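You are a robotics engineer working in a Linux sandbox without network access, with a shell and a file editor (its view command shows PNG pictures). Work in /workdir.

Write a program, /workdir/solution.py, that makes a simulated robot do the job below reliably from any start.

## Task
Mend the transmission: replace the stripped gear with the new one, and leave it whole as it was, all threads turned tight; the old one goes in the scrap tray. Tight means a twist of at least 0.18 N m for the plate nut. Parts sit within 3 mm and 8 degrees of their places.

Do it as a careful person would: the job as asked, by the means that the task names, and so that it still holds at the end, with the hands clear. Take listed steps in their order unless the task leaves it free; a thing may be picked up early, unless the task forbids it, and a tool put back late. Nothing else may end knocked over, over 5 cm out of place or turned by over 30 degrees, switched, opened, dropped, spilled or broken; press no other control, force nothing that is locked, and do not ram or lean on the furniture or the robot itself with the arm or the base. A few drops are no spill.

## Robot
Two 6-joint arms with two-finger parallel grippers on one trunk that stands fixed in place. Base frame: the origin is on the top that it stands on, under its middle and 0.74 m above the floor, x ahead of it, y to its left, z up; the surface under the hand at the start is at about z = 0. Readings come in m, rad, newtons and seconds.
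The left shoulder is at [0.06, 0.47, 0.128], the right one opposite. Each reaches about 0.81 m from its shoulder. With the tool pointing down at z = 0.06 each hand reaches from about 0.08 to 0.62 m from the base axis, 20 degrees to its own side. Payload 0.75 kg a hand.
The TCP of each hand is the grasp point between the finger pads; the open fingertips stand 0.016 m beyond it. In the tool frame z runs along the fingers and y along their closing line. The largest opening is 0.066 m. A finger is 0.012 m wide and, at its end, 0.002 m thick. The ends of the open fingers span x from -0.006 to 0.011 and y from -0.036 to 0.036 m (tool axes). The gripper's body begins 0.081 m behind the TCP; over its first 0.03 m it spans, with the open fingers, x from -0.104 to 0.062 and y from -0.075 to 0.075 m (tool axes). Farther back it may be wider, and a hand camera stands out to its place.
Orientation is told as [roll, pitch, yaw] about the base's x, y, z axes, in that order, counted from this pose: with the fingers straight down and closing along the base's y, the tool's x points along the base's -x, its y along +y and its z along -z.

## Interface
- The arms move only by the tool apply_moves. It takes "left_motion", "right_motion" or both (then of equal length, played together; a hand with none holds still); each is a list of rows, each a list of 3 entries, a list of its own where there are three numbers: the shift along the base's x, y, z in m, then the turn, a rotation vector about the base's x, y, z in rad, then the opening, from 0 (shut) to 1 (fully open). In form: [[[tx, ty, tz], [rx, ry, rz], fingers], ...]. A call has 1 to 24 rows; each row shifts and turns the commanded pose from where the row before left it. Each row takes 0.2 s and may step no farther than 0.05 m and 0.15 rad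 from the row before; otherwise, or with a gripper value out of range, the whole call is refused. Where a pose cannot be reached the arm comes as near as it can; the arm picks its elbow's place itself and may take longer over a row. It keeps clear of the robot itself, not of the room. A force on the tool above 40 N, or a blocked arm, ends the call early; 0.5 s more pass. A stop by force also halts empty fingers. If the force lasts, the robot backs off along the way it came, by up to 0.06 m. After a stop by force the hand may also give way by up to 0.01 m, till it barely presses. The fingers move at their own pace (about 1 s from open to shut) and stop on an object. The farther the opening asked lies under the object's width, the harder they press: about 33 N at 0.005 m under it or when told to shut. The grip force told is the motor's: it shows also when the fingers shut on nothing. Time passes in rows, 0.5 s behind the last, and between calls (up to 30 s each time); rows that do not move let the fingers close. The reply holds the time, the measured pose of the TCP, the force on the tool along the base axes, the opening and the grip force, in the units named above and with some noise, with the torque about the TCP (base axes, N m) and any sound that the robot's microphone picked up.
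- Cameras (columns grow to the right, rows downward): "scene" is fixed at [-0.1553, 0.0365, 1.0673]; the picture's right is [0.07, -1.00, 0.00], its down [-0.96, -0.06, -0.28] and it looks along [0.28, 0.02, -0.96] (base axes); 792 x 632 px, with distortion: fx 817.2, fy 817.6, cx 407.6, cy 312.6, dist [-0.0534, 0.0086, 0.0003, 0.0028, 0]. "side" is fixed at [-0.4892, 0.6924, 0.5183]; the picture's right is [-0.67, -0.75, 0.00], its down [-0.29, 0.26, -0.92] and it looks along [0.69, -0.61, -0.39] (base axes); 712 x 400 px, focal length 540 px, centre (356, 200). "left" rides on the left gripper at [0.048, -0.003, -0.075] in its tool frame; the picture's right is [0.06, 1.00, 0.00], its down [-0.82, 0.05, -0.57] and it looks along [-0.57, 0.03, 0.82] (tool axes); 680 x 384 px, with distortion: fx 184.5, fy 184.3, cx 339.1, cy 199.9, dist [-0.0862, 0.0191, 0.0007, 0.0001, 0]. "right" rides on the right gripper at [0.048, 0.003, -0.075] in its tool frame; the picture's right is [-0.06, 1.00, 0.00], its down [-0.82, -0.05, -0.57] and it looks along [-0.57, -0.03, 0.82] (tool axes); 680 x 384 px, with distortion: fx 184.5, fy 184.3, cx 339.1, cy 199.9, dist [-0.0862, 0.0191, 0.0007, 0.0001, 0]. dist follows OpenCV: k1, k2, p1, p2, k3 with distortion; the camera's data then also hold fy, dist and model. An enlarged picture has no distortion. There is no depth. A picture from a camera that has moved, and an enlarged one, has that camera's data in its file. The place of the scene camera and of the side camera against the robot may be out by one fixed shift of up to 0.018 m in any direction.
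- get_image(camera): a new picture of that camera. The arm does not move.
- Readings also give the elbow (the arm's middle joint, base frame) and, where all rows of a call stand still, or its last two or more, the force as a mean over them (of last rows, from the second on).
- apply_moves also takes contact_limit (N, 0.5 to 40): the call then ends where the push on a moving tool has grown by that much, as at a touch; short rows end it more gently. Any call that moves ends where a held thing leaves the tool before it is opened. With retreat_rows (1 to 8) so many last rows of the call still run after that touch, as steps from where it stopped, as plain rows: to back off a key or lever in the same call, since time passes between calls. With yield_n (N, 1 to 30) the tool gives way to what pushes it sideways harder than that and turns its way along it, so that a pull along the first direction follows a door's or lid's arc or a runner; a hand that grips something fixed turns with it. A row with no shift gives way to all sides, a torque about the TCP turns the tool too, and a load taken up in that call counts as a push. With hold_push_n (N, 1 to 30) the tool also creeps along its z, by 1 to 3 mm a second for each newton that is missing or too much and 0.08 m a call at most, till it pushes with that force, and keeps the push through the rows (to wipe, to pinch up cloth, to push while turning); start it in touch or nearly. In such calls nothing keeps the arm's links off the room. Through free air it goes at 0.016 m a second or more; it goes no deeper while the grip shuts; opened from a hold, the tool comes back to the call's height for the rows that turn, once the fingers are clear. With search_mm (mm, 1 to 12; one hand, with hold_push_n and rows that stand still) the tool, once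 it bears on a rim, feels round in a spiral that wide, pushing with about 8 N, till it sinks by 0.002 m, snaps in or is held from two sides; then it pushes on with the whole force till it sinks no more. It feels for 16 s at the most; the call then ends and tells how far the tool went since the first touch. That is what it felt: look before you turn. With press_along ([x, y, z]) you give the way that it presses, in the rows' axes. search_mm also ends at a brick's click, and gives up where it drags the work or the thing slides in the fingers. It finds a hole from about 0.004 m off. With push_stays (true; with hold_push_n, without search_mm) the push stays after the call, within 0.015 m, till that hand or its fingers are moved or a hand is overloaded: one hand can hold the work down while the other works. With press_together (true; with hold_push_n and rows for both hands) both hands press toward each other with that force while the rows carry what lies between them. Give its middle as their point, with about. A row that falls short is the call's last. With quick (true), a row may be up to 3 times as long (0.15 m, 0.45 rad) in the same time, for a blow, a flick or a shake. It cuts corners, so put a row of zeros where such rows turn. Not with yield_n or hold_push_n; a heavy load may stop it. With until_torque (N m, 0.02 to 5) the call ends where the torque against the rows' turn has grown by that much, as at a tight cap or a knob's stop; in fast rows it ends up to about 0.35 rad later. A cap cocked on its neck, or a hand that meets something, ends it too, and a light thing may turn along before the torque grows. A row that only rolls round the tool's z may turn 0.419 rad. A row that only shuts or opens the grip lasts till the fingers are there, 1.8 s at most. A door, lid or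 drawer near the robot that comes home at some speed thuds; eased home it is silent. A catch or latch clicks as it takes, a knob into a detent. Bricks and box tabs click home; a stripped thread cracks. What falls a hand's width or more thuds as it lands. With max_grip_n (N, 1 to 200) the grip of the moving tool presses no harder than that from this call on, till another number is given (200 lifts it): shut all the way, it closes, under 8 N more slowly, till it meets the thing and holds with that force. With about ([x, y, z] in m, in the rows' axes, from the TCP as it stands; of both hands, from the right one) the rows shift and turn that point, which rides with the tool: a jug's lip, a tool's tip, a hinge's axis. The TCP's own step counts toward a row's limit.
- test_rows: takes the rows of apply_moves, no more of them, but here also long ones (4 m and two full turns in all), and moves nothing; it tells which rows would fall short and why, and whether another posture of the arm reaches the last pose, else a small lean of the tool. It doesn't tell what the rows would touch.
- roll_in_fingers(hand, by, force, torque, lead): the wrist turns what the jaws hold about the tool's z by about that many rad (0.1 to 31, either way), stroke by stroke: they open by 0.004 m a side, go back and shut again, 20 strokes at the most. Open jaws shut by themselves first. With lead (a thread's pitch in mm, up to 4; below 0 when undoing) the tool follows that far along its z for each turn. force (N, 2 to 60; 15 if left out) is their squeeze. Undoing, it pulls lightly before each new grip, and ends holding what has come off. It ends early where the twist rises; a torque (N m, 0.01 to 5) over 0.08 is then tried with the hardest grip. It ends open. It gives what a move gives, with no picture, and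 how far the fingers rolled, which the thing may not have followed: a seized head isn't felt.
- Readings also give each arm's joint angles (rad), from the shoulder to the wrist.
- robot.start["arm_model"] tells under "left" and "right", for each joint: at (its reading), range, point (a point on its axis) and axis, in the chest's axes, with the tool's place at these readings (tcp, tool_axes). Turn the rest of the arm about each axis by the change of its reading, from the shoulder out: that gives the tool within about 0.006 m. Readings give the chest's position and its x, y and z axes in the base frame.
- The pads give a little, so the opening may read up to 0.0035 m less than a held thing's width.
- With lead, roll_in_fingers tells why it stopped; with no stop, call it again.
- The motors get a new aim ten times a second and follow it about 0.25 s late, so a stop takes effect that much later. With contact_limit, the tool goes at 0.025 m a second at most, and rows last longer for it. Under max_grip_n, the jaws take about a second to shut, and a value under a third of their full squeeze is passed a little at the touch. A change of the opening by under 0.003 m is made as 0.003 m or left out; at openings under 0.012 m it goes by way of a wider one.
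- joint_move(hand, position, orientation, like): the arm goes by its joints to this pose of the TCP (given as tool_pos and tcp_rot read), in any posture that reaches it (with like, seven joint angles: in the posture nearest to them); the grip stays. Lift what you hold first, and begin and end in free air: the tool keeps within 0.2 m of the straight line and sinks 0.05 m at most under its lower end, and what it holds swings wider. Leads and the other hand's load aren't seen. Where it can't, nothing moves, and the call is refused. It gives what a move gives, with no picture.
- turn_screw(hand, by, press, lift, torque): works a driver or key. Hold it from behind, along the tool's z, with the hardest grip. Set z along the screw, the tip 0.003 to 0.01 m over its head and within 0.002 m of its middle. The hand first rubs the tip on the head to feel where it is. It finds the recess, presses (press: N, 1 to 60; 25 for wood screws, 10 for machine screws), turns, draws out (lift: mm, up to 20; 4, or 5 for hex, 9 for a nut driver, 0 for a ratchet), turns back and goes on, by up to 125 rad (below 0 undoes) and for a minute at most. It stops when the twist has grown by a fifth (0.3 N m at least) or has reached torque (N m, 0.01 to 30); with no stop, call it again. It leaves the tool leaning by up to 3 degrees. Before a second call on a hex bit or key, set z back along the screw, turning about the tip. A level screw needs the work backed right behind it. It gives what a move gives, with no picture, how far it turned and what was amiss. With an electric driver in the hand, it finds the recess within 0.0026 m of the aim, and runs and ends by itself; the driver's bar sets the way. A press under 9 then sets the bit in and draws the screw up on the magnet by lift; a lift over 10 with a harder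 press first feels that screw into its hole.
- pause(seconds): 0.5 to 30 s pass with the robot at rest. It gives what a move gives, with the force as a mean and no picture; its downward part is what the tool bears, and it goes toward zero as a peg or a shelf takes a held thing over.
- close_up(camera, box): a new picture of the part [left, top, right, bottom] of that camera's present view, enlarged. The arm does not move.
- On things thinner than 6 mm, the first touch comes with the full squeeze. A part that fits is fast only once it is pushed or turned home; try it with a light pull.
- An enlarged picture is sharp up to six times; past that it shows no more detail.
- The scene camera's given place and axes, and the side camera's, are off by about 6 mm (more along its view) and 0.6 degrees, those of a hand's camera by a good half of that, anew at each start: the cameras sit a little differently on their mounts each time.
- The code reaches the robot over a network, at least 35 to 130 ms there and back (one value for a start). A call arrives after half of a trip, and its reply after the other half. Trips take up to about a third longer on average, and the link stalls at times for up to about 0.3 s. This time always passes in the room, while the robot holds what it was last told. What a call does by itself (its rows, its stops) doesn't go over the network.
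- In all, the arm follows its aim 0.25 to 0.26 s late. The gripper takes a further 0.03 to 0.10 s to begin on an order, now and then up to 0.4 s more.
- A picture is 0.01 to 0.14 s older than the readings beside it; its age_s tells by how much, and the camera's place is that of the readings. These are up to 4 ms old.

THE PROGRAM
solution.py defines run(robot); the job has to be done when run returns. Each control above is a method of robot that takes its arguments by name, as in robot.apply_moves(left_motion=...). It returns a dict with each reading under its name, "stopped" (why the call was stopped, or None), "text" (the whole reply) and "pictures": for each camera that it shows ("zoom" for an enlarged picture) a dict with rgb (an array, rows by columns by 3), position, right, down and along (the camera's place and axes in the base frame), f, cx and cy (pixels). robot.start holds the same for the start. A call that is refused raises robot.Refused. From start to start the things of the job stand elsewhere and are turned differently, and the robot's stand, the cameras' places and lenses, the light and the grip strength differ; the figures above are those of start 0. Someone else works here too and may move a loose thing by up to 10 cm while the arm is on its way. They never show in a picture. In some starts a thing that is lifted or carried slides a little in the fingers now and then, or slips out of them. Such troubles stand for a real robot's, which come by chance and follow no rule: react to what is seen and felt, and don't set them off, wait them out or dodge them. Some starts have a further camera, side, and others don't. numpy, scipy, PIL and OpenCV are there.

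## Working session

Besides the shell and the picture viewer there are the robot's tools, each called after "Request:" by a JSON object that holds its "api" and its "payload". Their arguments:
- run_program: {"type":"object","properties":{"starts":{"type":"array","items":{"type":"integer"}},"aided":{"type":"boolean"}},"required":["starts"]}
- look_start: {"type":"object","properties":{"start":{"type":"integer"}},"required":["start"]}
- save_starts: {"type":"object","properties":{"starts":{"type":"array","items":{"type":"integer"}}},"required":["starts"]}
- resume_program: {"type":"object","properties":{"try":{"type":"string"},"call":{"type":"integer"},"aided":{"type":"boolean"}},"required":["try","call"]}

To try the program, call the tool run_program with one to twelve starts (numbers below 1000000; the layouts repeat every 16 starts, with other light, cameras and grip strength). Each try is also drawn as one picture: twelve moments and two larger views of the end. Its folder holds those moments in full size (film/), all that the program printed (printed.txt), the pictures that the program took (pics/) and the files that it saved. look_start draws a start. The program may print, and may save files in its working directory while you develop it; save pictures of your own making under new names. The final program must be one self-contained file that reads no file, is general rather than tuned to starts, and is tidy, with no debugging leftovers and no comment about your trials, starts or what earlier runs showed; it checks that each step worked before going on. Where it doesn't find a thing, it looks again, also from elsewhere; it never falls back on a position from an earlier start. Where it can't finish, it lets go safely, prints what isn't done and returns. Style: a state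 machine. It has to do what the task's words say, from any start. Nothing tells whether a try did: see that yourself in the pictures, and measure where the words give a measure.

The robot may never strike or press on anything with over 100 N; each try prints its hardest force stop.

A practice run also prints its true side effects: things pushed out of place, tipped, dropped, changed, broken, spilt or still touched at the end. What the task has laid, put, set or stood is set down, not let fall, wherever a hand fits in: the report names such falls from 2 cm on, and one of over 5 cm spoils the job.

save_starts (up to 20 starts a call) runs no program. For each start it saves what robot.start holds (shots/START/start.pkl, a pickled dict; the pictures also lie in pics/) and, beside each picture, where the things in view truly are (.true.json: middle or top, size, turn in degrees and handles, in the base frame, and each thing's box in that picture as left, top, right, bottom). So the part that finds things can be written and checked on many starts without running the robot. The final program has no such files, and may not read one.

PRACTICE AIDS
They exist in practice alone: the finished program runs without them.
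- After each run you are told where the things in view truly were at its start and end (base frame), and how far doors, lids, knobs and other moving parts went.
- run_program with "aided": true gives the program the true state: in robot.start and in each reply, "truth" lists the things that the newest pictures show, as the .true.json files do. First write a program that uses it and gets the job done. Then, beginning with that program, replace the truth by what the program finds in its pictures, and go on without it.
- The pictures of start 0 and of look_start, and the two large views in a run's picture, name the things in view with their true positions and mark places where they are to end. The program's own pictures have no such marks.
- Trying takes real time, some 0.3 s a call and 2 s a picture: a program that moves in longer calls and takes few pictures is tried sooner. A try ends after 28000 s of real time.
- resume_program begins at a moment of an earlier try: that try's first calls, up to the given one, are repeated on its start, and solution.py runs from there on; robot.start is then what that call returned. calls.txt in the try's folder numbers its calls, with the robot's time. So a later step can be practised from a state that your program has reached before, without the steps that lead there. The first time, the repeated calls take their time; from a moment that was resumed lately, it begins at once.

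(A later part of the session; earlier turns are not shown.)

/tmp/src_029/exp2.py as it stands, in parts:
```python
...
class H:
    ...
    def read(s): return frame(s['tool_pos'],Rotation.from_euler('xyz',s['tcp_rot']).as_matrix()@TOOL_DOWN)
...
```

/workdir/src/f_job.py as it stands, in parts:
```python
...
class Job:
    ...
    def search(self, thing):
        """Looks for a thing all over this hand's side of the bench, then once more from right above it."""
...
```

View /workdir/runs/034_start162/film.png

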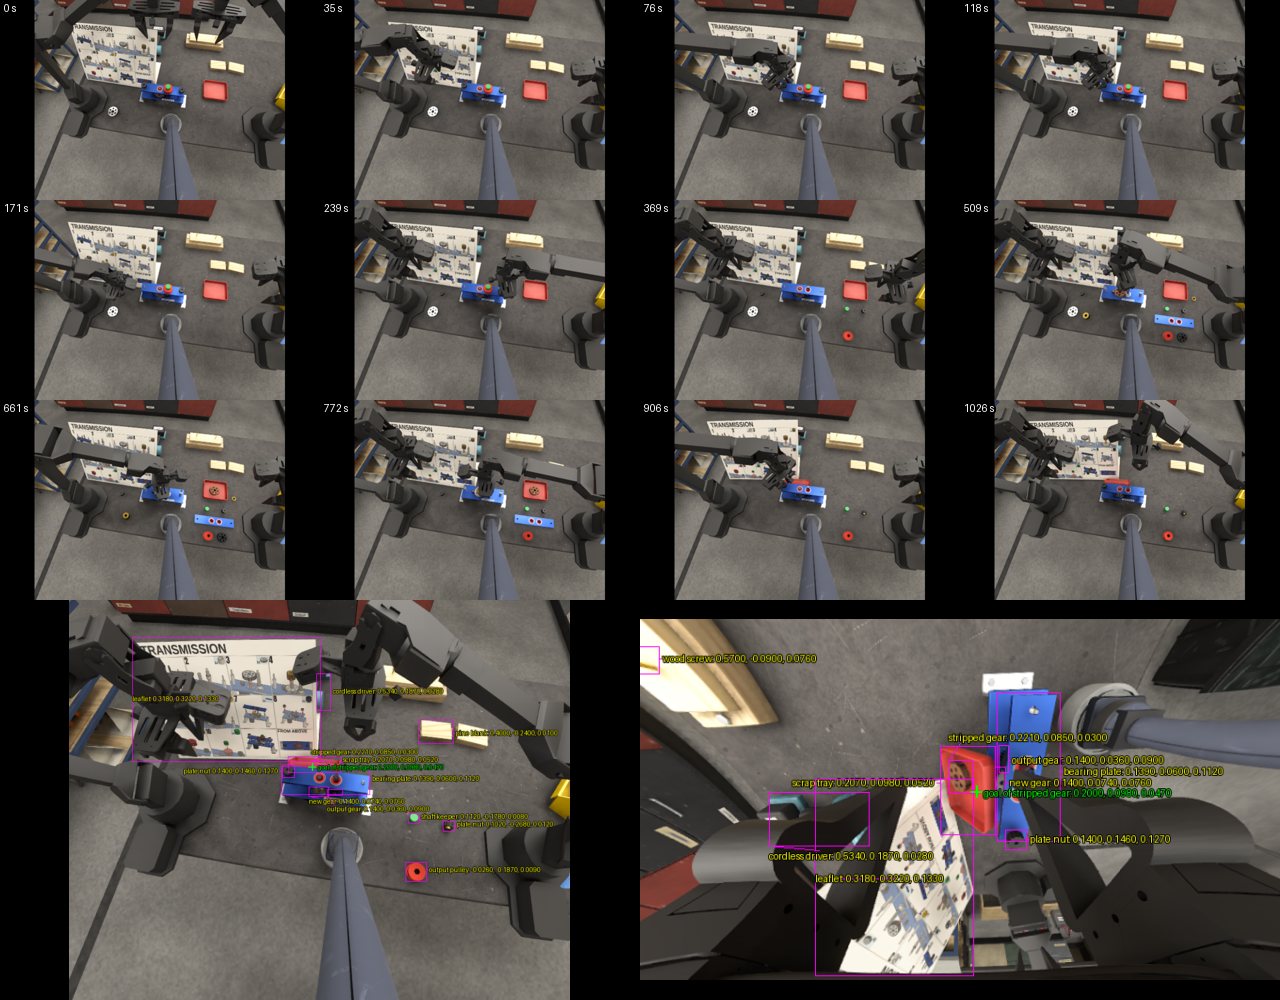

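```bash
cd /workdir && sed -n '735,830p' runs/034_start162/log.txt | sed "s/\['head pan[^]]*\]'\]//" | cut -c1-260
```

```text
645 r pick_up t792 [  53.1 -219.5   42.4] [-0.3  0.2 89.9] load [  53.2 -220.1   24.2] [-0.1  0.  -0.5] lag [-0.   7.7  8.8] F [0.9, 0.2, -6.5] Mz 0.01 w 0.0435 32.8 
===== 645 check_grasp plate
646     sight_held plate True share 0.99 n 168 strain 0.1 fits 1 0.9s grasp [ 0.4  0.1 18.4] [  0.2   0.3 -90.5] change [ 0.2  0.1 -0.  -0.1  0.1 -0.2]
===== 646 fit plate
647 r rise<travel<fit t793 [  52.  -219.3  128.5] [ 0.2 -0.  90.2] load [  51.9 -219.8  110.1] [ 0.3  0.5 -0.2] lag [-0.4  4.9  9.8] F [-0.8, 0.4, -5.7] Mz 0.01 w 0.0435 32.1 
648 r travel<fit t796 [ 140.7 -249.2  165.8] [-0.5 -0.4 89.8] load [ 140.8 -249.5  147.4] [ 0.6 -0.2 -0.6] lag [1.4 2.3 5.5] F [0.3, -1.2, -0.3] Mz 0.0 w 0.0 26.1 ['head pan, tilt: [0.154, 1.206]', 'heard: thud', 'stopped in row 5 (right hand): the held thing 
!!!!! 648 fit the right arm was stopped: stopped in row 5 (right hand): the held thing left the tool; the commanded pose is now the measured one
===== 648 recover plate
649 r set_fingers<recover t797 [ 140.4 -249.1  165.8] [-0.5 -0.4 89.9] load [ 140.5 -249.4  147.5] [ 0.6 -0.2 -0.6] lag [0.5 2.6 5.3] F [0.3, -0.7, -0.4] Mz -0.02 w 0.0 25.8 
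650 r set_fingers<let_go<recover t798 [ 140.  -249.5  165.9] [-0.4 -0.3 89.9] load [ 140.1 -249.9  147.5] [ 0.5 -0.1 -0.6] lag [0.8 3.2 5.2] F [-0.6, -1.3, -0.8] Mz 0.0 w 0.0131 0.0 
651 r rise<recover t799 [ 140.3 -249.6  188.9] [-0.3 -0.2 89.7] lag [ 0.9  2.7 10.5] F [0.0, 1.7, -3.8] Mz 0.0 w 0.0131 0.1 
652 r resync<rise<recover t800 [ 140.6 -249.1  189.3] [-0.3 -0.4 89.7] lag [ 0.4  2.  10.1] F [1.3, 2.0, 2.0] Mz 0.01 w 0.0131 0.1 
===== 652 choose plate
===== 652 find plate
653 r travel<look_round<search t801 [ 140.5 -249.4  227.8] [ 0.   0.3 90. ] lag [0.6 3.1 6.1] F [-2.3, -3.7, -3.1] Mz 0.01 w 0.0658 0.1 
655     sight_lying plate True share 0.92 n 261 strain 0.6 fits 1 1.1s moved [ 0.  -0.   0.4] [ 0.02 -0.04  0.  ] at [ 149.6 -248.9    0. ] -4.2 off [0.  0.4 0. ]
===== 655 choose plate
===== 655 pick_up plate
656 r travel<pick_up t803 [ 149.3 -249.4  190. ] [ 0.1  0.1 86. ] lag [1.  1.5 0.1] F [-1.4, 1.8, 2.3] Mz 0.02 w 0.0598 0.1 
658 r pick_up t805 [ 150.  -249.5   73. ] [-0.1  0.2 85.6] lag [ 0.3  1.6 -0.6] F [0.3, 0.9, 2.0] Mz -0.02 w 0.0598 0.1 
659     sight_lying plate True share 0.88 n 227 strain 0.7 fits 1 1.0s moved [ 0.   0.  -0.3] [-0.01  0.04  0.01] at [ 150.1 -249.5    0. ] -4.3 off [ 0.5 -0.5  0. ]
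660 r pick_up t806 [ 149.9 -249.4   38.7] [-0.2  0.2 85.5] lag [ 0.5  0.8 -1.2] F [-0.2, 0.5, 2.6] Mz -0.02 w 0.0598 0.0 
661     sight_lying plate True share 0.97 n 194 strain 0.2 fits 1 0.9s moved [-0.   0.  -0.1] [-0.01  0.01 -0.  ] at [ 150.1 -249.7    0. ] -4.5 off [ 0.  -0.2  0. ]
662 r pick_up t807 [ 150.4 -249.8   23.6] [ 0.2 -0.1 85.5] lag [ 0.2  0.7 -0.5] F [-0.1, 0.6, 3.1] Mz 0.02 w 0.0598 0.0 
663 r settle<pick_up t808 [ 150.1 -250.2   19.8] [-0.3 -0.1 84.8] lag [-0.8  1.4 -2.7] F [-1.0, -3.2, 15.8] Mz -0.17 w 0.0596 0.0 
664 r set_fingers<shut_on<pick_up t814 [ 150.4 -249.9   19.8] [-0.6 -0.1 84.8] lag [0.5 3.7 2.7] F [0.0, 0.2, -0.9] Mz 0.01 w 0.0462 33.3 
665 r pick_up t816 [ 148.9 -250.7   42.7] [-0.4  0.2 84.4] load [ 149.  -250.6   22.9] [-0.3  0.1 -4.9] lag [3.1 7.7 9.3] F [0.0, 1.5, -8.3] Mz 0.04 w 0.0462 33.4 
===== 665 check_grasp plate
666     sight_held plate True share 0.98 n 170 strain 9.2 fits 1 0.9s grasp [ 0.   1.5 20. ] [ -0.1   0.5 -89.4] change [ 0.1 -0.  -0.1 -1.5 -0.2 -0.2]
===== 666 fit plate
667 r rise<travel<fit t818 [ 147.4 -251.1  154.4] [ 0.1  0.2 84.2] load [ 145.8 -251.   134.4] [-0.2  0.6 -5.2] lag [ 3.   4.3 11.3] F [0.3, 1.4, -7.9] Mz 0.03 w 0.0462 32.9 
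668 r travel<fit t822 [144.5  59.1 188.3] [-0.6 -3.6 89.2] load [143.2  60.4 168.4] [ 3.5 -0.1 -0.2] lag [-0.4  0.  14. ] F [-0.9, -12.4, -8.6] Mz -0.02 w 0.0462 33.1 
669     sight_held plate True share 0.99 n 164 strain 0.1 fits 1 0.1s grasp [ 0.1  1.4 19.9] [  0.1   0.5 -89.7] change [ 0.1 -0.1 -0.3  0.1 -0.1  0.1]
669     sight_fixed plate False share 0.00 n 0 strain 0.0 fits 9 1.3s moved [0. 0. 0.] [0. 0. 0.]
670 r fit t824 [ 93.8  61.4 184.3] [-0.1 -3.6 89.5] load [ 92.5  62.5 164.4] [ 3.7  0.3 -0.2] lag [ 4.4 -3.4 28.1] F [0.7, 17.1, -0.3] Mz 0.01 w 0.0462 32.8 
671     sight_held plate True share 0.95 n 159 strain 0.0 fits 1 0.1s grasp [ 0.2  1.4 20. ] [  0.1   0.4 -89.7] change [ 0.1 -0.1 -0.  -0.  -0.1 -0.1]
671     sight_fixed plate False share 0.55 n 45 strain 0.4 fits 9 1.3s moved [0. 0. 0.] [0. 0. 0.]
672 r travel<fit t827 [149.5  55.3 187.2] [-0.8 -5.8 88.6] load [148.4  57.2 167.3] [ 5.9 -0.5 -1.2] lag [-0.  -0.7 28.7] F [1.7, 16.6, 0.1] Mz -0.05 w 0.0462 32.9 
673 r fit t828 [144.4  56.7 180.2] [-0.3 -0.4 89.7] load [143.1  56.7 160.2] [ 0.5  0.1 -0. ] lag [ 0.4  1.5 13. ] F [-2.1, -13.5, -8.4] Mz 0.03 w 0.0462 33.1 
674     sight_held plate True share 0.98 n 167 strain 0.0 fits 1 0.1s grasp [ 0.2  1.4 19.9] [  0.1   0.4 -89.9] change [-0.   0.  -0.1  0.  -0.   0.1]
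674     sight_fixed plate False share 0.00 n 0 strain 0.0 fits 9 1.4s moved [0. 0. 0.] [0. 0. 0.]
675 r settle<fit t830 [143.1  58.2 171.9] [-0.3  0.  90. ] load [141.8  58.  152. ] [0.1 0.1 0.2] lag [3.8 0.2 8.5] F [-1.3, -0.5, -1.1] Mz 0.03 w 0.0462 33.2 
676 r settle<fit t831 [143.5  58.1 171.2] [-0.3  0.2 90.3] load [142.2  57.8 151.3] [-0.1  0.1  0.4] lag [ 5.1 -0.6 15.1] F [-0.8, 1.9, -2.9] Mz 0.0 w 0.0462 33.0 
677 r settle<fit t831 [143.6  58.3 170.3] [-0.3  0.2 90.2] load [142.3  58.  150.4] [-0.1  0.   0.4] lag [ 5.6 -1.6 21.6] F [0.6, 8.7, -1.7] Mz 0.1 w 0.0462 33.5 
678 r fit t832 [143.7  58.5 157. ] [-0.3  0.6 90.1] load [142.4  58.1 137.1] [-0.5  0.1  0.2] lag [ 6.4 -1.7 27. ] F [1.0, 17.1, 0.8] Mz 0.05 w 0.0462 32.3 
679     sight_held plate True share 0.98 n 166 strain 0.0 fits 1 0.1s grasp [ 0.3  1.4 19.9] [  0.1   0.4 -89.9] change [-0.   0.1 -0.  -0.  -0.   0. ]
679     sight_fixed plate False share 0.00 n 0 strain 0.0 fits 9 1.4s moved [0. 0. 0.] [0. 0. 0.]
680 r settle<fit t835 [143.7  58.4 156.3] [-0.4  0.1 90. ] load [142.4  58.1 136.3] [-0.   0.1  0.1] lag [ 7.3 -2.  27.5] F [0.1, 17.5, -0.5] Mz 0.11 w 0.0462 32.5 
681 r settle<fit t836 [146.   57.3 159.7] [-0.3  0.3 89.6] load [144.6  56.9 139.7] [-0.2  0.1 -0.3] lag [ 5.8  0.6 24. ] F [-2.6, -6.2, -7.8] Mz 0.07 w 0.0462 33.2 
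682 r settle<fit t836 [146.4  57.6 160.5] [-0.5  0.1 89.6] load [145.1  57.3 140.6] [ 0.  -0.  -0.3] lag [ 1.1 -0.1 16.8] F [0.9, 4.3, -2.2] Mz 0.07 w 0.0462 33.1 
683 r settle<fit t837 [145.7  57.5 160.1] [-0.5  0.1 89.3] load [144.4  57.2 140.2] [-0.  -0.  -0.6] lag [ 0.3  0.2 16.6] F [0.5, 7.6, -1.0] Mz 0.02 w 0.0462 33.1 
684 r settle<fit t838 [145.3  57.6 159.1] [-0.4  0.1 89.3] load [144.   57.3 139.2] [-0.   0.1 -0.6] lag [ 2.4  0.4 16.8] F [0.7, 8.9, -0.7] Mz 0.03 w 0.0462 33.0 
685 r slide_down<fit t839 [143.7  58.3 150.8] [-0.4 -0.  89.7] load [142.4  58.1 130.9] [ 0.1  0.1 -0.2] lag [ 4.  -0.6 24. ] F [0.8, 16.8, -0.7] Mz 0.13 w 0.0462 33.3 
686 r slide_down<fit t841 [143.9  58.4 146.3] [-0.4 -0.4 89.8] load [142.6  58.3 126.4] [ 0.5  0.1 -0.1] lag [ 6.7 -0.9 20.2] F [0.5, 13.0, 2.7] Mz 0.09 w 0.0462 33.2 
687 r slide_down<fit t842 [144.6  57.6 135. ] [-0.8 -0.  89.7] load [143.4  57.4 115.1] [ 0.1 -0.3 -0.2] lag [ 4.   1.1 11.6] F [-0.6, 6.4, 1.6] Mz 0.05 w 0.0462 33.1 
688 r slide_down<fit t844 [144.9  57.5 126.9] [-0.4 -0.1 89.6] load [143.6  57.3 106.9] [ 0.2  0.1 -0.3] lag [5.1 1.2 8.5] F [-0.7, -0.6, 2.4] Mz 0.1 w 0.0462 33.0 
689 r slide_down<fit t844 [144.8  57.6 126.9] [-0.3 -0.2 89.6] load [143.5  57.4 107. ] [ 0.3  0.1 -0.3] lag [3.8 1.5 6. ] F [0.8, 4.8, 10.7] Mz 0.11 w 0.0462 33.4 
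===== 689 press_home plate
690 r set_fingers<let_go<press_home t846 [145.4  58.1 127. ] [-0.5 -0.4 88.9] load [144.1  58.  107.1] [ 0.5 -0.1 -1. ] lag [ 2.7  1.5 20.1] F [0.3, 8.7, 0.6] Mz 0.03 w 0.0591 0.0 
===== 690 check_seat plate
691 r check_seat t847 [146.7  58.7 151.9] [-0.6 -1.  88.4] lag [ 1.9  1.7 11.6] F [-1.8, -9.4, -3.5] Mz 0.03 w 0.0591 0.0 
692     sight_fixed  True share 0.79 n 281 strain 7.9 fits 1 0.0s moved [ 0.5 -0.1  0.7] [-0.18 -0.06  0.16]
693     foot_on_rig plate True share 0.89 n 174 strain 0.6 fits 1 0.7s proud 0.5 [-0.2 -0.1 -0.4]
===== 693 choose plate
694 r rise<travel<stand_by t848 [152.5  58.1 198.4] [-1.1 -7.2 87.4] lag [-0.6  0.8 21.7] F [0.5, 5.8, -1.3] Mz -0.04 w 0.0591 0.2 
695 r travel<stand_by<use t851 [ 140.3 -251.   190.3] [-0.1  0.1 89.5] lag [ 0.2 -2.   2.5] F [1.1, 3.8, 1.1] Mz 0.04 w 0.0591 0.0 
696 r travel<stand_by<use t852 [ 118.9 -298.6  242.2] [-0.1 -0.  90.4] lag [0.4 0.  5.2] F [0.7, -0.5, -4.2] Mz 0.04 w 0.0591 0.0 
===== 696 pick_up left nut
697 l travel<pick_up t853 [135.9 288.9 188. ] [  0.    0.3 -89.9] lag [-0.4 -1.3  4.5] F [-0.4, 0.3, 2.4] Mz 0.01 w 0.0384 0.0 
699 l pick_up t855 [135.1 288.9  77. ] [ -0.3   0.1 -89.7] lag [-1.  -2.7  4.9] F [-0.2, 0.4, 2.5] Mz -0.01 w 0.0384 0.0 
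700     sight_lying left nut True share 0.99 n 78 strain 0.0 fits 1 0.7s moved [-0.1  0.1 -0.1] [ 0.01  0.01 -0.  ] at [135.1 288.5   0. ] -86.0 off [ 0.1 -0.3  0. ]
701 l pick_up t856 [135.3 288.3  42.6] [  0.    0.1 -89.9] lag [ 0.  -2.4  4.9] F [0.6, 0.5, 2.0] Mz 0.07 w 0.0384 0.1 
702     sight_lying left nut True share 0.78 n 62 strain 0.1 fits 1 0.6s moved [ 0.1 -0.1  0. ] [-0.01 -0.02  0.  ] at [135.3 288.6   0. ] -86.0 off [0.2 0.1 0. ]
703 l pick_up t857 [135.7 288.3  29.5] [  0.1   0.  -89.9] lag [-0.7 -2.2  4.4] F [0.7, -1.8, 1.8] Mz 0.05 w 0.0384 0.0 
704 l settle<pick_up t858 [135.9 287.8  24. ] [  0.    0.2 -89.9] lag [-1.3 -1.5  4. ] F [0.1, -1.4, 3.1] Mz 0.0 w 0.0384 0.0 
705 l set_fingers<shut_on<pick_up t860 [135.3 288.   23.7] [ -0.2   0.3 -90. ] lag [ 1.2 -5.5  7.6] F [0.0, -1.3, -0.3] Mz -0.04 w 0.0237 33.3 
706 l pick_up t861 [135.7 286.   50.1] [ -0.1   0.1 -90.1] load [135.7 286.6  26.4] [  0.1  -0.2 -86. ] lag [ 1.3 -5.9 10.3] F [0.7, 0.4, -4.4] Mz 0.04 w 0.0237 33.1 
===== 706 check_grasp left nut
707     sight_held left nut True share 0.95 n 57 strain 0.0 fits 1 0.8s grasp [ 0.5  0.  23.7] [ 0.2 -0.2  4. ] change [ 0.1  0.  -0.1  0.   0.   0.1]
===== 707 fit left nut
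708 l rise<travel<fit t862 [135.6 285.2  86.5] [ -0.   -0.2 -90.1] load [135.7 285.6  62.8] [  0.2  -0.4 -86.1] lag [ 1.6 -5.  11.2] F [0.0, 0.0, -4.0] Mz 0.05 w 0.0237 33.1 
709 l travel<fit t865 [143.4 145.7 193.4] [  0.   -0.4 -90.4] load [143.5 146.  169.7] [  0.2  -0.7 -86.3] lag [-0.7 -4.7 10.7] F [-1.4, 4.5, -3.4] Mz -0.05 w 0.0237 33.4 
710     sight_held left nut True share 0.98 n 58 strain 0.0 fits 1 0.0s grasp [ 0.4  0.  23.7] [ 0.2 -0.2  4. ] change [-0.  -0.  -0.1  0.1 -0.  -0.1]
710     sight_fixed left nut True share 0.71 n 155 strain 2.3 fits 9 1.8s moved [ 0.9  0.1 -0. ] [-0.2   0.02  0.05]
711 l fit t868 [142.8 144.6 163.5] [ -0.2   0.2 -90.5] load [142.8 145.1 139.8] [ -0.   -0.  -86.5] lag [-0.7 -2.6  5.2] F [0.3, -0.9, 2.1] Mz 0.01 w 0.0237 33.1 
712     sight_held left nut True share 1.00 n 59 strain 0.0 fits 1 0.0s grasp [ 0.4  0.  23.7] [ 0.2 -0.3  4. ] change [-0. -0. -0. -0.  0. -0.]
712     sight_fixed left nut True share 0.71 n 132 strain 3.4 fits 9 1.8s moved [ 0.2  0.1 -0.1] [-0.02  0.   -0.05]
713 l settle<fit t871 [144.5 143.6 155.1] [  0.1   0.2 -90.3] load [144.5 144.1 131.3] [  0.3  -0.1 -86.4] lag [-0.9 -2.7  5.6] F [0.6, -0.3, 1.7] Mz -0.01 w 0.0237 32.7 
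714 l settle<fit t871 [144.3 143.4 156. ] [ -0.    0.6 -90.2] load [144.3 144.  132.2] [  0.2   0.3 -86.3] lag [-0.8 -5.8 10.3] F [-1.3, 5.0, -2.9] Mz -0.04 w 0.0237 32.6 
715 l slide_down<fit t873 [144.8 142.8 147.2] [  0.    0.7 -90.3] load [144.9 143.5 123.5] [  0.2   0.5 -86.3] lag [-1.6 -2.7  5.1] F [0.8, 2.1, 3.1] Mz -0.01 w 0.0237 32.9 
716 l slide_down<fit t874 [144.9 142.9 146.4] [  0.1   0.6 -90.3] load [145.  143.6 122.7] [  0.3   0.4 -86.3] lag [-2.3 -3.   4.4] F [0.7, 0.7, 10.2] Mz -0.01 w 0.0237 32.4 
===== 716 tighten left nut
717 l twist<tighten t876 [144.  143.6 146.2] [ -0.9  -0.2 160.5] load [144.4 143.8 122.4] [ -0.7  -0.4 164.4] lag [-0.8 -4.   8.6] F [-0.4, 1.9, 3.4] Mz 0.04 w 0.0232 33.2 
718 l set_fingers<let_go<next_stroke t878 [143.5 142.7 146.1] [ -0.8   0.1 160.4] load [144.  142.9 122.4] [ -0.6  -0.1 164.3] lag [-0.2 -3.4 10.7] F [-0.6, -0.6, -0.9] Mz 0.03 w 0.0361 0.0 
719 l next_stroke<tighten t881 [143.3 142.3 146.2] [-0.3  0.5 59.6] lag [ 0.1 -1.3 11.4] F [1.1, -3.2, -0.5] Mz 0.02 w 0.0361 0.0 
720 l settle<next_stroke<tighten t882 [144.2 143.1 146.5] [-0.3  0.1 59.5] lag [ 0.8 -4.8 10.4] F [-1.4, 4.8, -1.6] Mz 0.0 w 0.0361 0.0 
```

```bash
cd /workdir && cat > src/slips.py <<'E'
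import glob,re,sys
for d in sorted(glob.glob('runs/0[2-9]*_start*')):
    try: L=open(d+'/log.txt').read().split('\n')
    except: continue
    if not L[0].split()[1:2] in (['l'],['r']) and '=====' not in L[0]: continue
    part='';seen=set()
    for i,l in enumerate(L):
        if l.startswith('====='): part=' '.join(l.split()[3:]); st=l.split()[2]
        if l.startswith('!!!!!') and ('left the tool' in l or 'slipped' in l):
            j=i-1
            while ' load ' not in L[j]: j-=1
            m=re.search(r'load (\[[^\]]*\])',L[j]).group(1)
            k=j-1
            while k>0 and not re.match(r'\d+ [lr] ',L[k]): k-=1
            m0=re.search(r'(\[[^\]]*\])',L[k]).group(1)
            nxt=next((x for x in L[i+1:] if ('sight_lying '+part+' True' in x) or 'foot_on_rig' in x or x.startswith('!!!!!')),'')
            at=re.search(r' at (\[[^\]]*\])',nxt)
            print(d[5:],st,part,'| from',m0,'load',m,'->',at.group(1) if at else nxt[:70])
E
python3 src/slips.py | tr -s ' ' | cut -c1-170
```

```text
020_start20 fit new gear | from [ 73.4 307.3 42.1] load [ 71.9 307.4 97.6] -> [ 60. 305.8 0. ]
020_start20 pick_up output gear | from [ -20.7 -259.9 17.6] load [ -21.6 -258.7 27. ] -> [ -19.3 -258.4 0. ]
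020_start21 check_grasp left nut | from [105.3 298.2 23.5] load [106.5 296.9 26.6] -> [106.9 297.8 0. ]
020_start31 fit plate | from [ 66.2 -221.6 43.9] load [ 66.5 -222.8 111.2] -> [ 62.6 -222.4 0. ]
020_start40 lift_off old gear | from [145.7 76.3 123.5] load [146.4 75.4 101.2] -> 380 foot_on_rig old gear True share 0.74 n 164 strain 0.1 fits 13 
021_start104 lift_off plate | from [145.8 60.2 134.8] load [145.6 60.8 128.6] -> 247 foot_on_rig plate True share 0.85 n 187 strain 2.3 fits 1 1.9s
021_start104 park plate | from [ 138.7 -219.7 191.4] load [ 65.1 -219.9 171.2] -> [ 65.8 -220.1 0. ]
021_start104 lift_off output gear | from [146.7 35.9 137.7] load [146.7 35.9 129.9] -> 326 foot_on_rig output gear True share 0.91 n 163 strain 0.3 fits 
021_start108 park pinion | from [139.3 72.8 188.8] load [140.2 115. 164.4] -> !!!!! 386 find the pinion is not to be seen
021_start110 park pulley | from [ 139.5 -221.4 192.4] load [ -22.9 -190.7 158.2] -> [ -38.2 -193.6 0. ]
021_start110 park pinion | from [ -3.3 241.3 59. ] load [ -3.4 241.1 31.7] -> [ -4.7 241.7 0. ]
021_start111 park keeper | from [ 112.4 -179.7 189.5] load [ 114.4 -182.3 81.4] -> [ 113.4 -180.9 0. ]
024_start109 park left nut | from [-25.3 290.4 191.1] load [-25.9 289.7 35.5] -> [-27.1 288.7 0. ]
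024_start112 check_grasp right nut | from [ 62.6 -206.2 23.8] load [ 62.5 -204. 26.2] -> [ 124.6 -179.4 0. ]
024_start113 fit output gear | from [ -18. -282.2 42.8] load [ -16.6 -283.4 172.1] -> !!!!! 532 find the output gear is not to be seen
024_start114 park spacer | from [ 194. -329.7 192.2] load [ 194.6 -330.3 81.5] -> [ 193.7 -331.3 0. ]
026_start113 park plate | from [ 65.8 -220. 28.9] load [ 65.4 -220. 9.6] -> [ 64.3 -220.2 0. ]
026_start125 fit new gear | from [ 61.1 317.7 178. ] load [127.2 260.6 66. ] -> [103.9 270.1 0. ]
026_start128 lift_off output gear | from [145.7 35.6 112.6] load [145.2 36.8 97.7] -> 319 foot_on_rig output gear True share 0.92 n 165 strain 0.3 fits 
028_start134 lift_off pulley | from [128.4 30.8 159.6] load [128.4 29.9 154.7] -> 222 foot_on_rig pulley True share 0.84 n 57 strain 1.2 fits 1 1.2s
028_start134 park pulley | from [127.9 28.7 189.1] load [133.8 -88.8 151.7] -> [ 107.7 -316.4 0. ]
028_start135 park plate | from [146.1 56.6 194. ] load [146. 55.5 175.4] -> 258 foot_on_rig plate True share 0.89 n 195 strain 2.0 fits 1 1.3s
028_start136 pick_up plate | from [ 66.7 -219.1 17.8] load [ 66.7 -218.3 27.8] -> [ 67.7 -218.4 0. ]
028_start136 fit plate | from [ 67.4 -218.8 43.1] load [ 67.9 -218.8 102.5] -> [ 68.2 -218.1 0. ]
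029_start134 park plate | from [128.2 54. 182.1] load [133.2 -62. 164.7] -> [222.6 -61.3 0. ]
029_start147 fit new gear | from [ 74.8 300.9 39.7] load [ 77. 301.3 129.4] -> [ 76. 300.3 0. ]
029_start148 lift_off pinion | from [140.6 72.3 136.9] load [140.7 72.5 112.3] -> 358 foot_on_rig pinion True share 1.00 n 96 strain 0.1 fits 1 1.0s
034_start152 check_grasp left nut | from [142.6 149.1 153.3] load [143.2 148. 138.9] -> [-26. 288.8 -0. ]
034_start152 lift_off pulley | from [145.7 37.3 165.8] load [146.4 37.1 156.8] -> 237 foot_on_rig pulley True share 0.84 n 57 strain 0.9 fits 1 1.1s
034_start154 pick_up pinion | from [135.2 290.7 24.1] load [136.2 289.4 24.8] -> [134.9 291.1 0. ]
034_start155 lift_off output gear | from [128.1 31.3 123.5] load [128. 32.2 106.9] -> 315 foot_on_rig output gear True share 0.94 n 169 strain 0.5 fits 
034_start159 park output gear | from [136.2 40.6 190.9] load [138.6 -99.4 122.8] -> !!!!! 348 find the output gear is not to be seen
034_start161 lift_off old gear | from [150.4 78.5 87.6] load [149.7 79.6 86. ] -> 381 foot_on_rig old gear True share 0.86 n 192 strain 0.1 fits 1 1
034_start162 park left nut | from [144.8 143.8 190. ] load [140.6 252.5 62.6] -> [139.3 243.1 0. ]
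034_start162 lift_off old gear | from [143.6 70.5 138.2] load [144.2 72.4 131.3] -> 397 foot_on_rig old gear True share 0.87 n 194 strain 0.4 fits 1 1
034_start162 fit plate | from [ 52. -219.3 128.5] load [ 140.8 -249.5 147.4] -> [ 149.6 -248.9 0. ]
```

View /workdir/runs/034_start159/film.png

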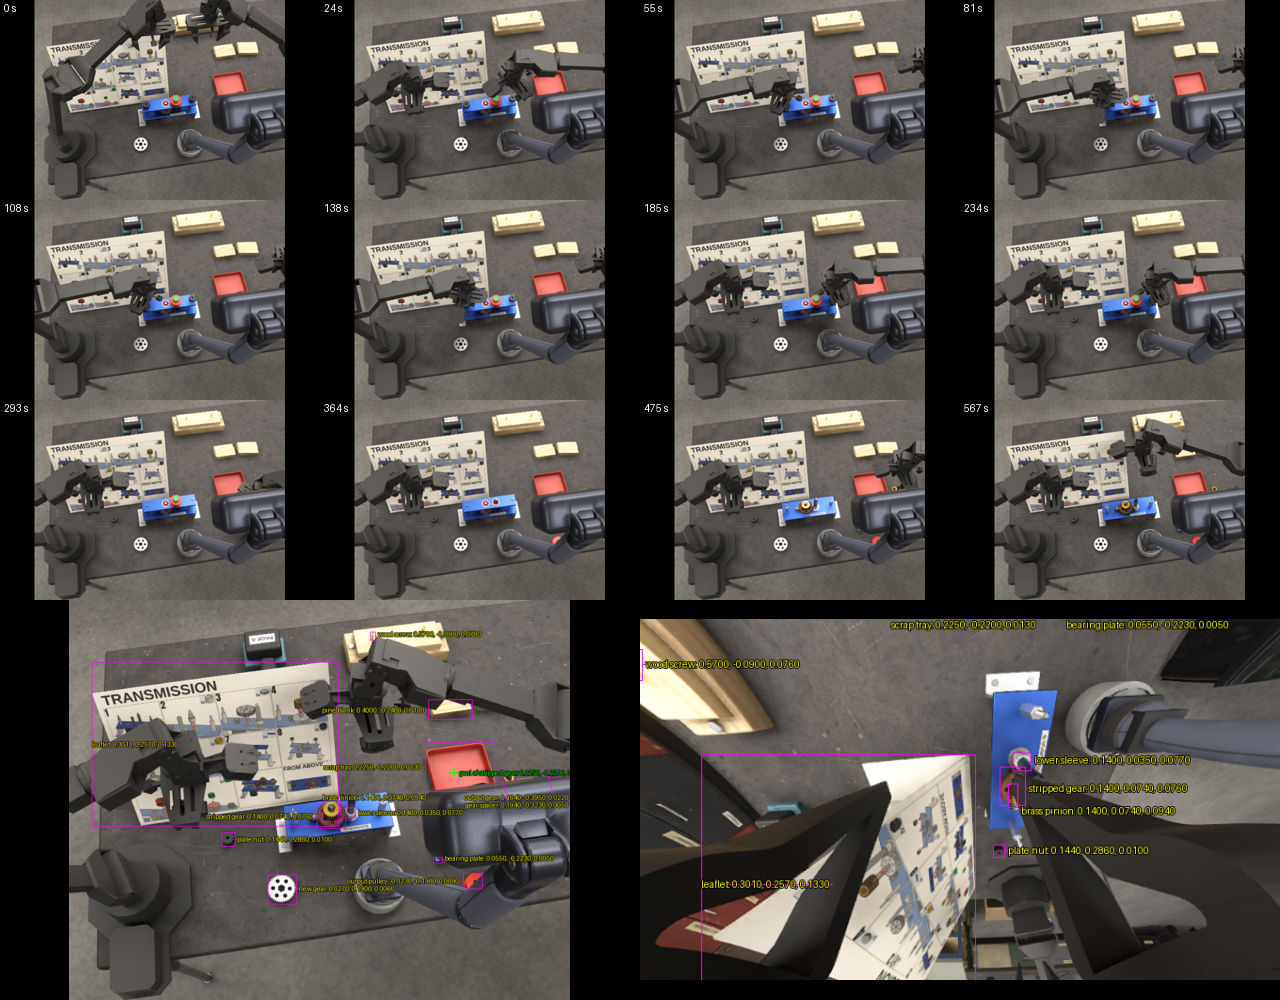

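```bash
cd /workdir && cat > /tmp/w.py <<'E'
import glob,re,collections,numpy as np
W=collections.defaultdict(list)
for d in sorted(glob.glob('runs/02[4-9]_start*')+glob.glob('runs/034_start*')):
    try: L=open(d+'/log.txt').read().split('\n')
    except: continue
    part=''
    for l in L:
        if l.startswith('====='): part=' '.join(l.split()[3:])
        if 'set_fingers<shut_on' in l:
            W[part, l.split()[2].split('<')[-1]].append(float(re.search(r' w ([\d.]+)',l).group(1))*1e3)
for k,v in sorted(W.items()):
    v=np.sort(v); print(k,len(v),v[:3].round(1),np.median(v).round(1),v[-4:].round(1))
E
python3 /tmp/w.py; sed -n 120,400p src/a_vision.py
```

```text
('keeper', 'grip_on_rig') 60 [20.7 20.8 20.8] 21.0 [21.1 21.1 21.1 21.1]
('keeper', 'pick_up') 55 [19.5 20.2 20.2] 21.0 [21.1 21.1 21.1 21.1]
('left nut', 'grip_on_rig') 60 [24.  24.  24.1] 24.2 [24.3 24.3 24.3 24.3]
('left nut', 'next_stroke') 984 [22.4 22.4 22.4] 23.7 [24.3 24.3 24.3 24.3]
('left nut', 'pick_up') 56 [22.3 22.6 22.7] 24.1 [24.2 24.2 24.3 24.3]
('new gear', 'pick_up') 63 [51.1 51.1 51.1] 51.5 [51.9 52.  52.  52.2]
('old gear', 'grip_on_rig') 59 [51.8 51.8 51.8] 51.9 [52. 52. 52. 52.]
('output gear', 'grip_on_rig') 60 [43.4 43.4 43.4] 43.5 [43.7 43.7 43.7 43.7]
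('output gear', 'pick_up') 57 [43.4 43.4 43.4] 43.6 [43.8 43.8 43.8 43.9]
('pinion', 'grip_on_rig') 58 [28.3 28.3 28.3] 28.4 [28.6 28.6 28.6 28.6]
('pinion', 'pick_up') 58 [28.3 28.3 28.3] 28.4 [28.6 28.6 28.6 28.7]
('plate', 'grip_on_rig') 62 [ 0.  43.3 43.4] 43.5 [43.6 43.7 43.7 43.7]
('plate', 'pick_up') 59 [43.4 43.4 43.4] 43.5 [43.7 43.7 43.7 46.2]
('pulley', 'grip_on_rig') 62 [40.5 40.5 40.5] 40.6 [40.7 40.8 40.8 43.7]
('pulley', 'pick_up') 54 [40.5 40.5 40.5] 40.6 [40.7 40.7 40.8 40.8]
('right nut', 'grip_on_rig') 60 [24.  24.  24.1] 24.2 [24.3 24.3 24.3 24.3]
('right nut', 'next_stroke') 1255 [22.3 22.3 22.3] 23.7 [24.3 24.3 24.3 24.3]
('right nut', 'pick_up') 55 [22.5 22.6 22.6] 24.1 [24.3 24.3 24.3 24.3]
('spacer', 'grip_on_rig') 59 [19.7 19.7 19.7] 19.8 [20. 20. 20. 20.]
('spacer', 'pick_up') 55 [19.3 19.4 19.5] 19.8 [20. 20. 20. 20.]
                         borderMode=cv2.BORDER_REPLICATE)

    def shows(self, uv, margin=3):
        inside = ((uv > margin) & (uv < self.size - 1 - margin)).all(-1)
        u, v = np.moveaxis(uv.clip(0, self.size - 1).round().astype(int), -1, 0)
        return inside & (self.covered[v, u] == 0)

    def on_level(self, centre, n, step):
        """The picture laid flat round a point, n pixels to each side, and where it shows anything."""
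        s = np.arange(-n, n + 1) * step
        Q = apply(inv(self.pose), centre + np.stack(np.broadcast_arrays(s, s[:, None], 0), -1))
        uv = self.project(Q)
        fine = self.f[0] * step / np.linalg.norm(Q[n, n])
        smooth = cv2.GaussianBlur(self.rgb, (0, 0), max(0.5 * fine, 0.3))
        return self.sample(uv, smooth, cv2.INTER_LINEAR), self.shows(uv) & (Q[..., 2] > 0.02)

    def box_round(self, points, grow=0):
        """The part of the picture that holds these points; None if they lie outside."""
        uv = self.pixel(points)
        low, high = np.maximum(uv.min(0) - grow, 0), np.minimum(uv.max(0) + grow, self.size)
        return [int(x) for x in (*low, *high)] if (high - low).min() > 12 else None

    def cover(self, Q, grow=3):
        """Marks the hull of these points as hidden."""
        Q = Q[Q[:, 2] > 0.005]
        if len(Q):
            hull = cv2.convexHull(self.project(Q).clip(-2e4, 2e4).astype(np.int32))
            cv2.fillConvexPoly(self.covered, hull, 1)
            cv2.polylines(self.covered, [hull], True, 1, 2 * grow + 1)


# --------------------------------------------------------------------------- edge models
# An edge model has a row for each point on an edge: the point, the edge's direction, a
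# direction toward the edge's inner side, and the channel that is higher on that side.

ALIKE = 25  # so many points on the edges tell as much as one independent pixel


def line(a, b, inward, channel, n):
    a, b = np.array(a, float), np.array(b, float)
    t = (np.arange(n)[:, None] + 0.5) / n
    return np.c_[a + t * (b - a), np.tile(np.r_[(b - a) / np.linalg.norm(b - a), inward, channel], (n, 1))]


def circle(centre, r, channel, n=32, side=1, arc=(0, 2 * np.pi)):
    a = arc[0] + (np.arange(n) + 0.5) / n * (arc[1] - arc[0])
    out = np.c_[np.cos(a), np.sin(a), 0 * a]
    return np.c_[centre + r * out, np.cross(EZ, out), -side * out, np.full(n, channel)]


def polygon(corners, channel, n, side=1):
    """The outline of a level polygon whose corners run anticlockwise."""
    sides = np.roll(corners, -1, 0) - corners
    t = 0.12 + 0.76 * (np.arange(n)[:, None] + 0.5) / n
    points = (corners[:, None] + t * sides[:, None]).reshape(-1, 3)
    along = np.repeat(sides / np.linalg.norm(sides, axis=1, keepdims=True), n, 0)
    return np.c_[points, along, side * np.cross(EZ, along), np.full(len(points), channel)]


def ring(centre, r, n, phase=0.0):
    a = phase + np.arange(n) * 2 * np.pi / n
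    return centre + np.c_[r * np.cos(a), r * np.sin(a), 0 * a]


def moved(T, edges):
    R = T[:3, :3].T
    return np.c_[apply(T, edges[:, :3]), edges[:, 3:6] @ R, edges[:, 6:9] @ R, edges[:, 9]]


def unhidden(edges, eye, posts=(), boxes=()):
    """The edges not hidden by upright cylinders (x, y, r, foot, top) or boxes (low, high)."""
    P = edges[:, :3]
    d = eye - P + 1e-9
    hidden = np.zeros(len(P), bool)
    for x, y, r, foot, top in posts:
        t0, t1 = ((foot - P[:, 2]) / d[:, 2]).clip(0.002), (top - P[:, 2]) / d[:, 2]
        q = P[:, :2] - [x, y]
        t = (-(q * d[:, :2]).sum(1) / (d[:, :2] ** 2).sum(1)).clip(t0, np.maximum(t0, t1))
        hidden |= (t1 > t0) & (np.linalg.norm(q + t[:, None] * d[:, :2], axis=1) < r)
    for low, high in boxes:
        a, b = (low - P) / d, (high - P) / d
        hidden |= np.maximum(np.minimum(a, b).max(1), 0.003) < np.maximum(a, b).min(1)
    return edges[~hidden]


def in_picture(view, pose, edges):
    """Pixels of the edge points, with their directions and outward normals in the picture."""
    Q = moved(pose, edges)
    uv = view.project(Q[:, :3])
    along = view.project(Q[:, :3] + 1e-4 * Q[:, 3:6]) - uv
    along /= np.linalg.norm(along, axis=1, keepdims=True) + 1e-12
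    normal = np.c_[-along[:, 1], along[:, 0]]
    inward = view.project(Q[:, :3] + 1e-4 * Q[:, 6:9]) - uv
    return uv, along, -normal * np.sign((normal * inward).sum(1) + 1e-12)[:, None]


def find_edges(view, uv, along, normal, channel, reach):
    """For each point, how far along its normal the picture shows that kind of edge (or NaN)."""
    s = np.arange(-np.ceil(reach) - 2, np.ceil(reach) + 2.01, 0.5)
    across = uv[:, None] + s[None, :, None] * normal[:, None]
    profile = sum(view.sample(across + k * along[:, None]) for k in (-1, 0, 1)) / 3
    slope = np.linalg.norm(profile[:, 2:] - profile[:, :-2], axis=2)[:, 2:-2]
    level = channels(profile)
    step = level[:, :-6] - level[:, 6:]
    step = np.concatenate([step, np.abs(step).max(-1, keepdims=True)], -1)
    step = np.take_along_axis(step, channel[:, None, None], 2)[..., 0]
    s = s[3:-3]
    peak = np.zeros(slope.shape, bool)
    peak[:, 1:-1] = (slope[:, 1:-1] >= slope[:, :-2]) & (slope[:, 1:-1] > slope[:, 2:])
    score = np.where(peak & (step > 0.02), np.sqrt(step.clip(0, 0.25) * slope), 0)
    score = score * np.exp(-0.5 * (s / reach) ** 2)
    i, k = np.arange(len(uv)), score.argmax(1).clip(1, len(s) - 2)
    a, b, c = slope[i, k - 1], slope[i, k], slope[i, k + 1]
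    return np.where(score[i, k] > 0, s[k] + 0.25 * (a - c) / np.minimum(a - 2 * b + c, -1e-6), np.nan)


class Fit:
    """A model's pose in a camera's axes, refined on the picture's edges from a first guess.

    model(eye) gives the edges that show from the point eye. The prior is a pose and its
    covariance. Afterwards share tells what part of the edges was found where it should be.
    """

    def __init__(self, view, model, prior, cov, guess=None, reaches=(6, 4, 3, 2, 2)):
        self.view, self.prior, self.pose = view, prior, prior if guess is None else guess
        self.share, self.count, self.info = 0.0, 0, np.zeros((6, 6))
        self.stiffness = stiffness = np.linalg.inv(cov)
        for reach in reaches:
            edges = model(inv(self.pose)[:3, 3])
            uv, along, normal = in_picture(view, self.pose, edges)
            seen = view.shows(uv)
            self.edges = edges = edges[seen]
            if len(edges) < 8:
                self.share, self.count = 0.0, 0
                break
            offset = find_edges(view, uv[seen], along[seen], normal[seen], edges[:, 9].astype(int), reach)
            ok = ~np.isnan(offset)
            P, n = edges[ok, :3], normal[seen][ok]
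            target = uv[seen][ok] + offset[ok, None] * n
            for _ in range(3):
                Q = apply(self.pose, P)
                miss = ((view.project(Q) - target) * n).sum(1)
                g = np.c_[n * view.f, -(n * view.f * Q[:, :2]).sum(1) / Q[:, 2]] / Q[:, 2:] @ self.pose[:3, :3]
                J = np.c_[np.cross(P, g), g]
                weight = (1 + (miss / (0.35 * reach)) ** 2) ** -2
                self.info = J.T @ (weight[:, None] * J)
                pull = J.T @ (weight * miss) + stiffness @ between(prior, self.pose)
                self.pose = nudge(self.pose, -np.linalg.solve(self.info + stiffness, pull))
            self.good = np.zeros(len(edges), bool)
            self.good[ok] = np.abs(miss) < 0.35 * reaches[-1]
            self.count = int(self.good.sum())
            self.share = self.count / len(edges)
        off = between(prior, self.pose)
        self.strain = off @ stiffness @ off
        self.merit = self.count - 0.5 * len(self.edges) - self.strain

    def cautious(self):
        """The step from the prior and its covariance, given that the points on one edge err together."""
        cov = np.linalg.inv(self.info / ALIKE + self.stiffness)
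        return cov @ (self.info + self.stiffness) @ between(self.prior, self.pose) / ALIKE, cov


def rough_pose(view, model, prior, cov, rng):
    """A pose drawn from a wide prior and narrowed down until the model's contrasts show."""
    maps = channels(cv2.GaussianBlur(view.rgb, (0, 0), 1.0))
    mean, shape = np.zeros(6), cov
    for _ in range(12):
        pose = nudge(prior, mean)
        edges = model(inv(pose)[:3, 3])
        edges = edges[edges[:, 9] != ANY]
        if len(edges) < 8:
            break
        edges = edges[::max(1, len(edges) // 160)]
        normal, channel = in_picture(view, pose, edges)[2], edges[:, 9].astype(int)
        x = rng.multivariate_normal(mean, shape, 400, method="cholesky")
        points = np.einsum("kij,nj->kni", rot(x[:, :3]), edges[:, :3]) + x[:, None, 3:]
        uv = view.project(apply(prior, points))
        gap = np.clip(0.6 * np.median(((uv - uv.mean(0)) * normal).sum(-1).std(0)), 1.5, 12)
        inner, outer = (maps[p[..., 1], p[..., 0], channel] for p in (
            (uv + k * gap * normal).clip(0, view.size - 1).round().astype(int) for k in (-1, 1)))
        score = ((inner - outer).clip(-0.05, 0.25) * view.shows(uv)).sum(1)
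        best = x[np.argsort(-score)[:30]]
        mean, shape = best.mean(0), 0.75 * np.cov(best.T) + 0.25 * shape
    return nudge(prior, mean)


def search_fit(view, model, prior, cov, enough, tries=6, **options):
    """The best of several fits: from the prior itself, then from rough searches round it."""
    rng = np.random.default_rng(0)
    best = Fit(view, model, prior, cov, **options)
    for _ in range(tries):
        if best.share >= enough:
            break
        fit = Fit(view, model, prior, cov, rough_pose(view, model, prior, cov, rng), **options)
        if fit.merit > best.merit:
            best = fit
    return best


def sweep(view, edges, centre, half, step, turns, count):
    """The likeliest poses of a flat edge model within half of a centre on its level, best first."""
    level = edges[:, 2].mean() * EZ
    pad, n = int(np.hypot(*edges[:, :2].T).max() / step) + 2, int(half / step)
    rgb, shown = view.on_level(centre + level, n + pad, step)
    down, across = np.gradient(channels(cv2.GaussianBlur(rgb, (0, 0), 1.0)), axis=(0, 1))
    slope = (across + 1j * down).astype(np.complex64) * shown[..., None]
    slope /= np.abs(slope) + 0.012
    fields = [*np.moveaxis(slope, -1, 0).copy(), 0.75 * slope[..., LIGHT] ** 2 + 0.25 * slope[..., BLUE] ** 2]
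    scores = np.zeros((len(turns), 2 * n + 1, 2 * n + 1), np.float32)
    for score, turn in zip(scores, turns):
        for row in moved(upright([0, 0, 0], turn), edges):
            (u, v), channel = (row[:2] / step).round().astype(int) + pad, int(row[9])
            facing = complex(row[6], -row[7]) ** (2 if channel == ANY else 1)
            score += (fields[channel][v:v + 2 * n + 1, u:u + 2 * n + 1] * facing).real
    best, poses = scores.max(0), []
    for _ in range(count):
        v, u = np.unravel_index(best.argmax(), best.shape)
        poses.append(upright(centre + step * np.array([u - n, v - n, 0]), turns[scores[:, v, u].argmax()]))
        cv2.circle(best, (int(u), int(v)), max(pad // 3, 2), -1e9, -1)
    return poses


def polish(view, model, pose, half, turn):
    """The pose within half and turn of this one, on its level, at which a model's top face matches best."""
    edges = model(apply(inv(pose), view.pose[:3, 3]))
    if len(edges) < 8:
        return pose
    top = edges[edges[:, 2] > edges[:, 2].max() - 0.002]
    step = min(1.5 * DEG, 0.0008 / np.hypot(*top[:, :2].T).max())
    turns = yaw_of(pose) + step * np.arange(-int(turn / step), int(turn / step) + 1)
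    return sweep(view, top, pose[:3, 3], half, 0.0004, turns, 1)[0]
```

```bash
cd /workdir && grep -l "w 0.0437" runs/02[4-9]*/log.txt runs/034*/log.txt | while read f; do awk -v f=$f '/^=====/{p=$0} /shut_on/ && /w 0.0437/ && p ~ /pulley/ {print f, $0}' $f; done | cut -c1-200; sed -n '/===== 21[0-9] lift_off pulley/,/===== .* find pulley/p' runs/028_start134/log.txt | cut -c1-240 | head -40
```

```text
runs/034_start152/log.txt 245 r set_fingers<shut_on<grip_on_rig t358 [146.4  36.3 131.3] [-0.   0.2 92.8] lag [-0.2  1.8 14.8] F [0.9, 3.9, -0.4] Mz -0.01 w 0.0437 32.6 
===== 212 lift_off pulley
213 r lift_off t317 [128.6  31.1 147.8] [ 0.1 -0.1 90.2] load [128.5  30.8 130.7] [ 0.   0.  90.6] lag [-0.4  2.1 13.4] F [-1.1, -6.1, -3.1] Mz -0.01 w 0.0406 32.0 
214 r lift_off t318 [128.4  30.8 159.6] [ 0.1 -0.1 90.2] load [128.4  30.4 142.5] [ 0.   0.  90.6] lag [-0.3  1.7 15.1] F [-1.0, -4.1, -3.7] Mz 0.01 w 0.0406 31.9 
215 r lift_off t320 [128.4  30.3 171.8] [ 0.2  0.  90.1] load [128.4  29.9 154.7] [ 0.   0.1 90.5] lag [-0.3  2.4  7.7] F [-1.6, -6.7, -2.7] Mz 0.02 w 0.0 23.6 ['stopped in row 3 (right hand): the held thing left the tool; the commanded pos
!!!!! 215 lift_off the right arm was stopped: stopped in row 3 (right hand): the held thing left the tool; the commanded pose is now the measured one
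===== 215 recover pulley
216 r set_fingers<recover t321 [128.5  30.4 171.9] [ 0.  -0.  90.1] load [128.5  30.  154.9] [-0.1  0.1 90.5] lag [-0.6  0.2 13.2] F [-0.6, -5.2, -1.6] Mz 0.01 w 0.0 23.7 
217 r set_fingers<let_go<recover t323 [129.3  30.8 171.9] [-0.2 -0.1 90.1] load [129.4  30.5 154.8] [-0.3 -0.  90.5] lag [-1.3 -0.2 13.5] F [0.4, 2.3, 1.8] Mz 0.0 w 0.013 0.1 
218 r rise<recover t324 [129.4  31.4 187.7] [-0.2 -0.3 90.1] lag [-0.4  1.  11.1] F [-2.3, -9.6, -3.1] Mz -0.02 w 0.013 0.0 
219 r resync<rise<recover t324 [129.8  31.5 187.1] [-0.3 -0.1 90.1] lag [-0.9  0.7 11.6] F [1.1, 7.5, 3.3] Mz 0.01 w 0.013 0.1 
===== 219 choose pulley
===== 219 find pulley
```

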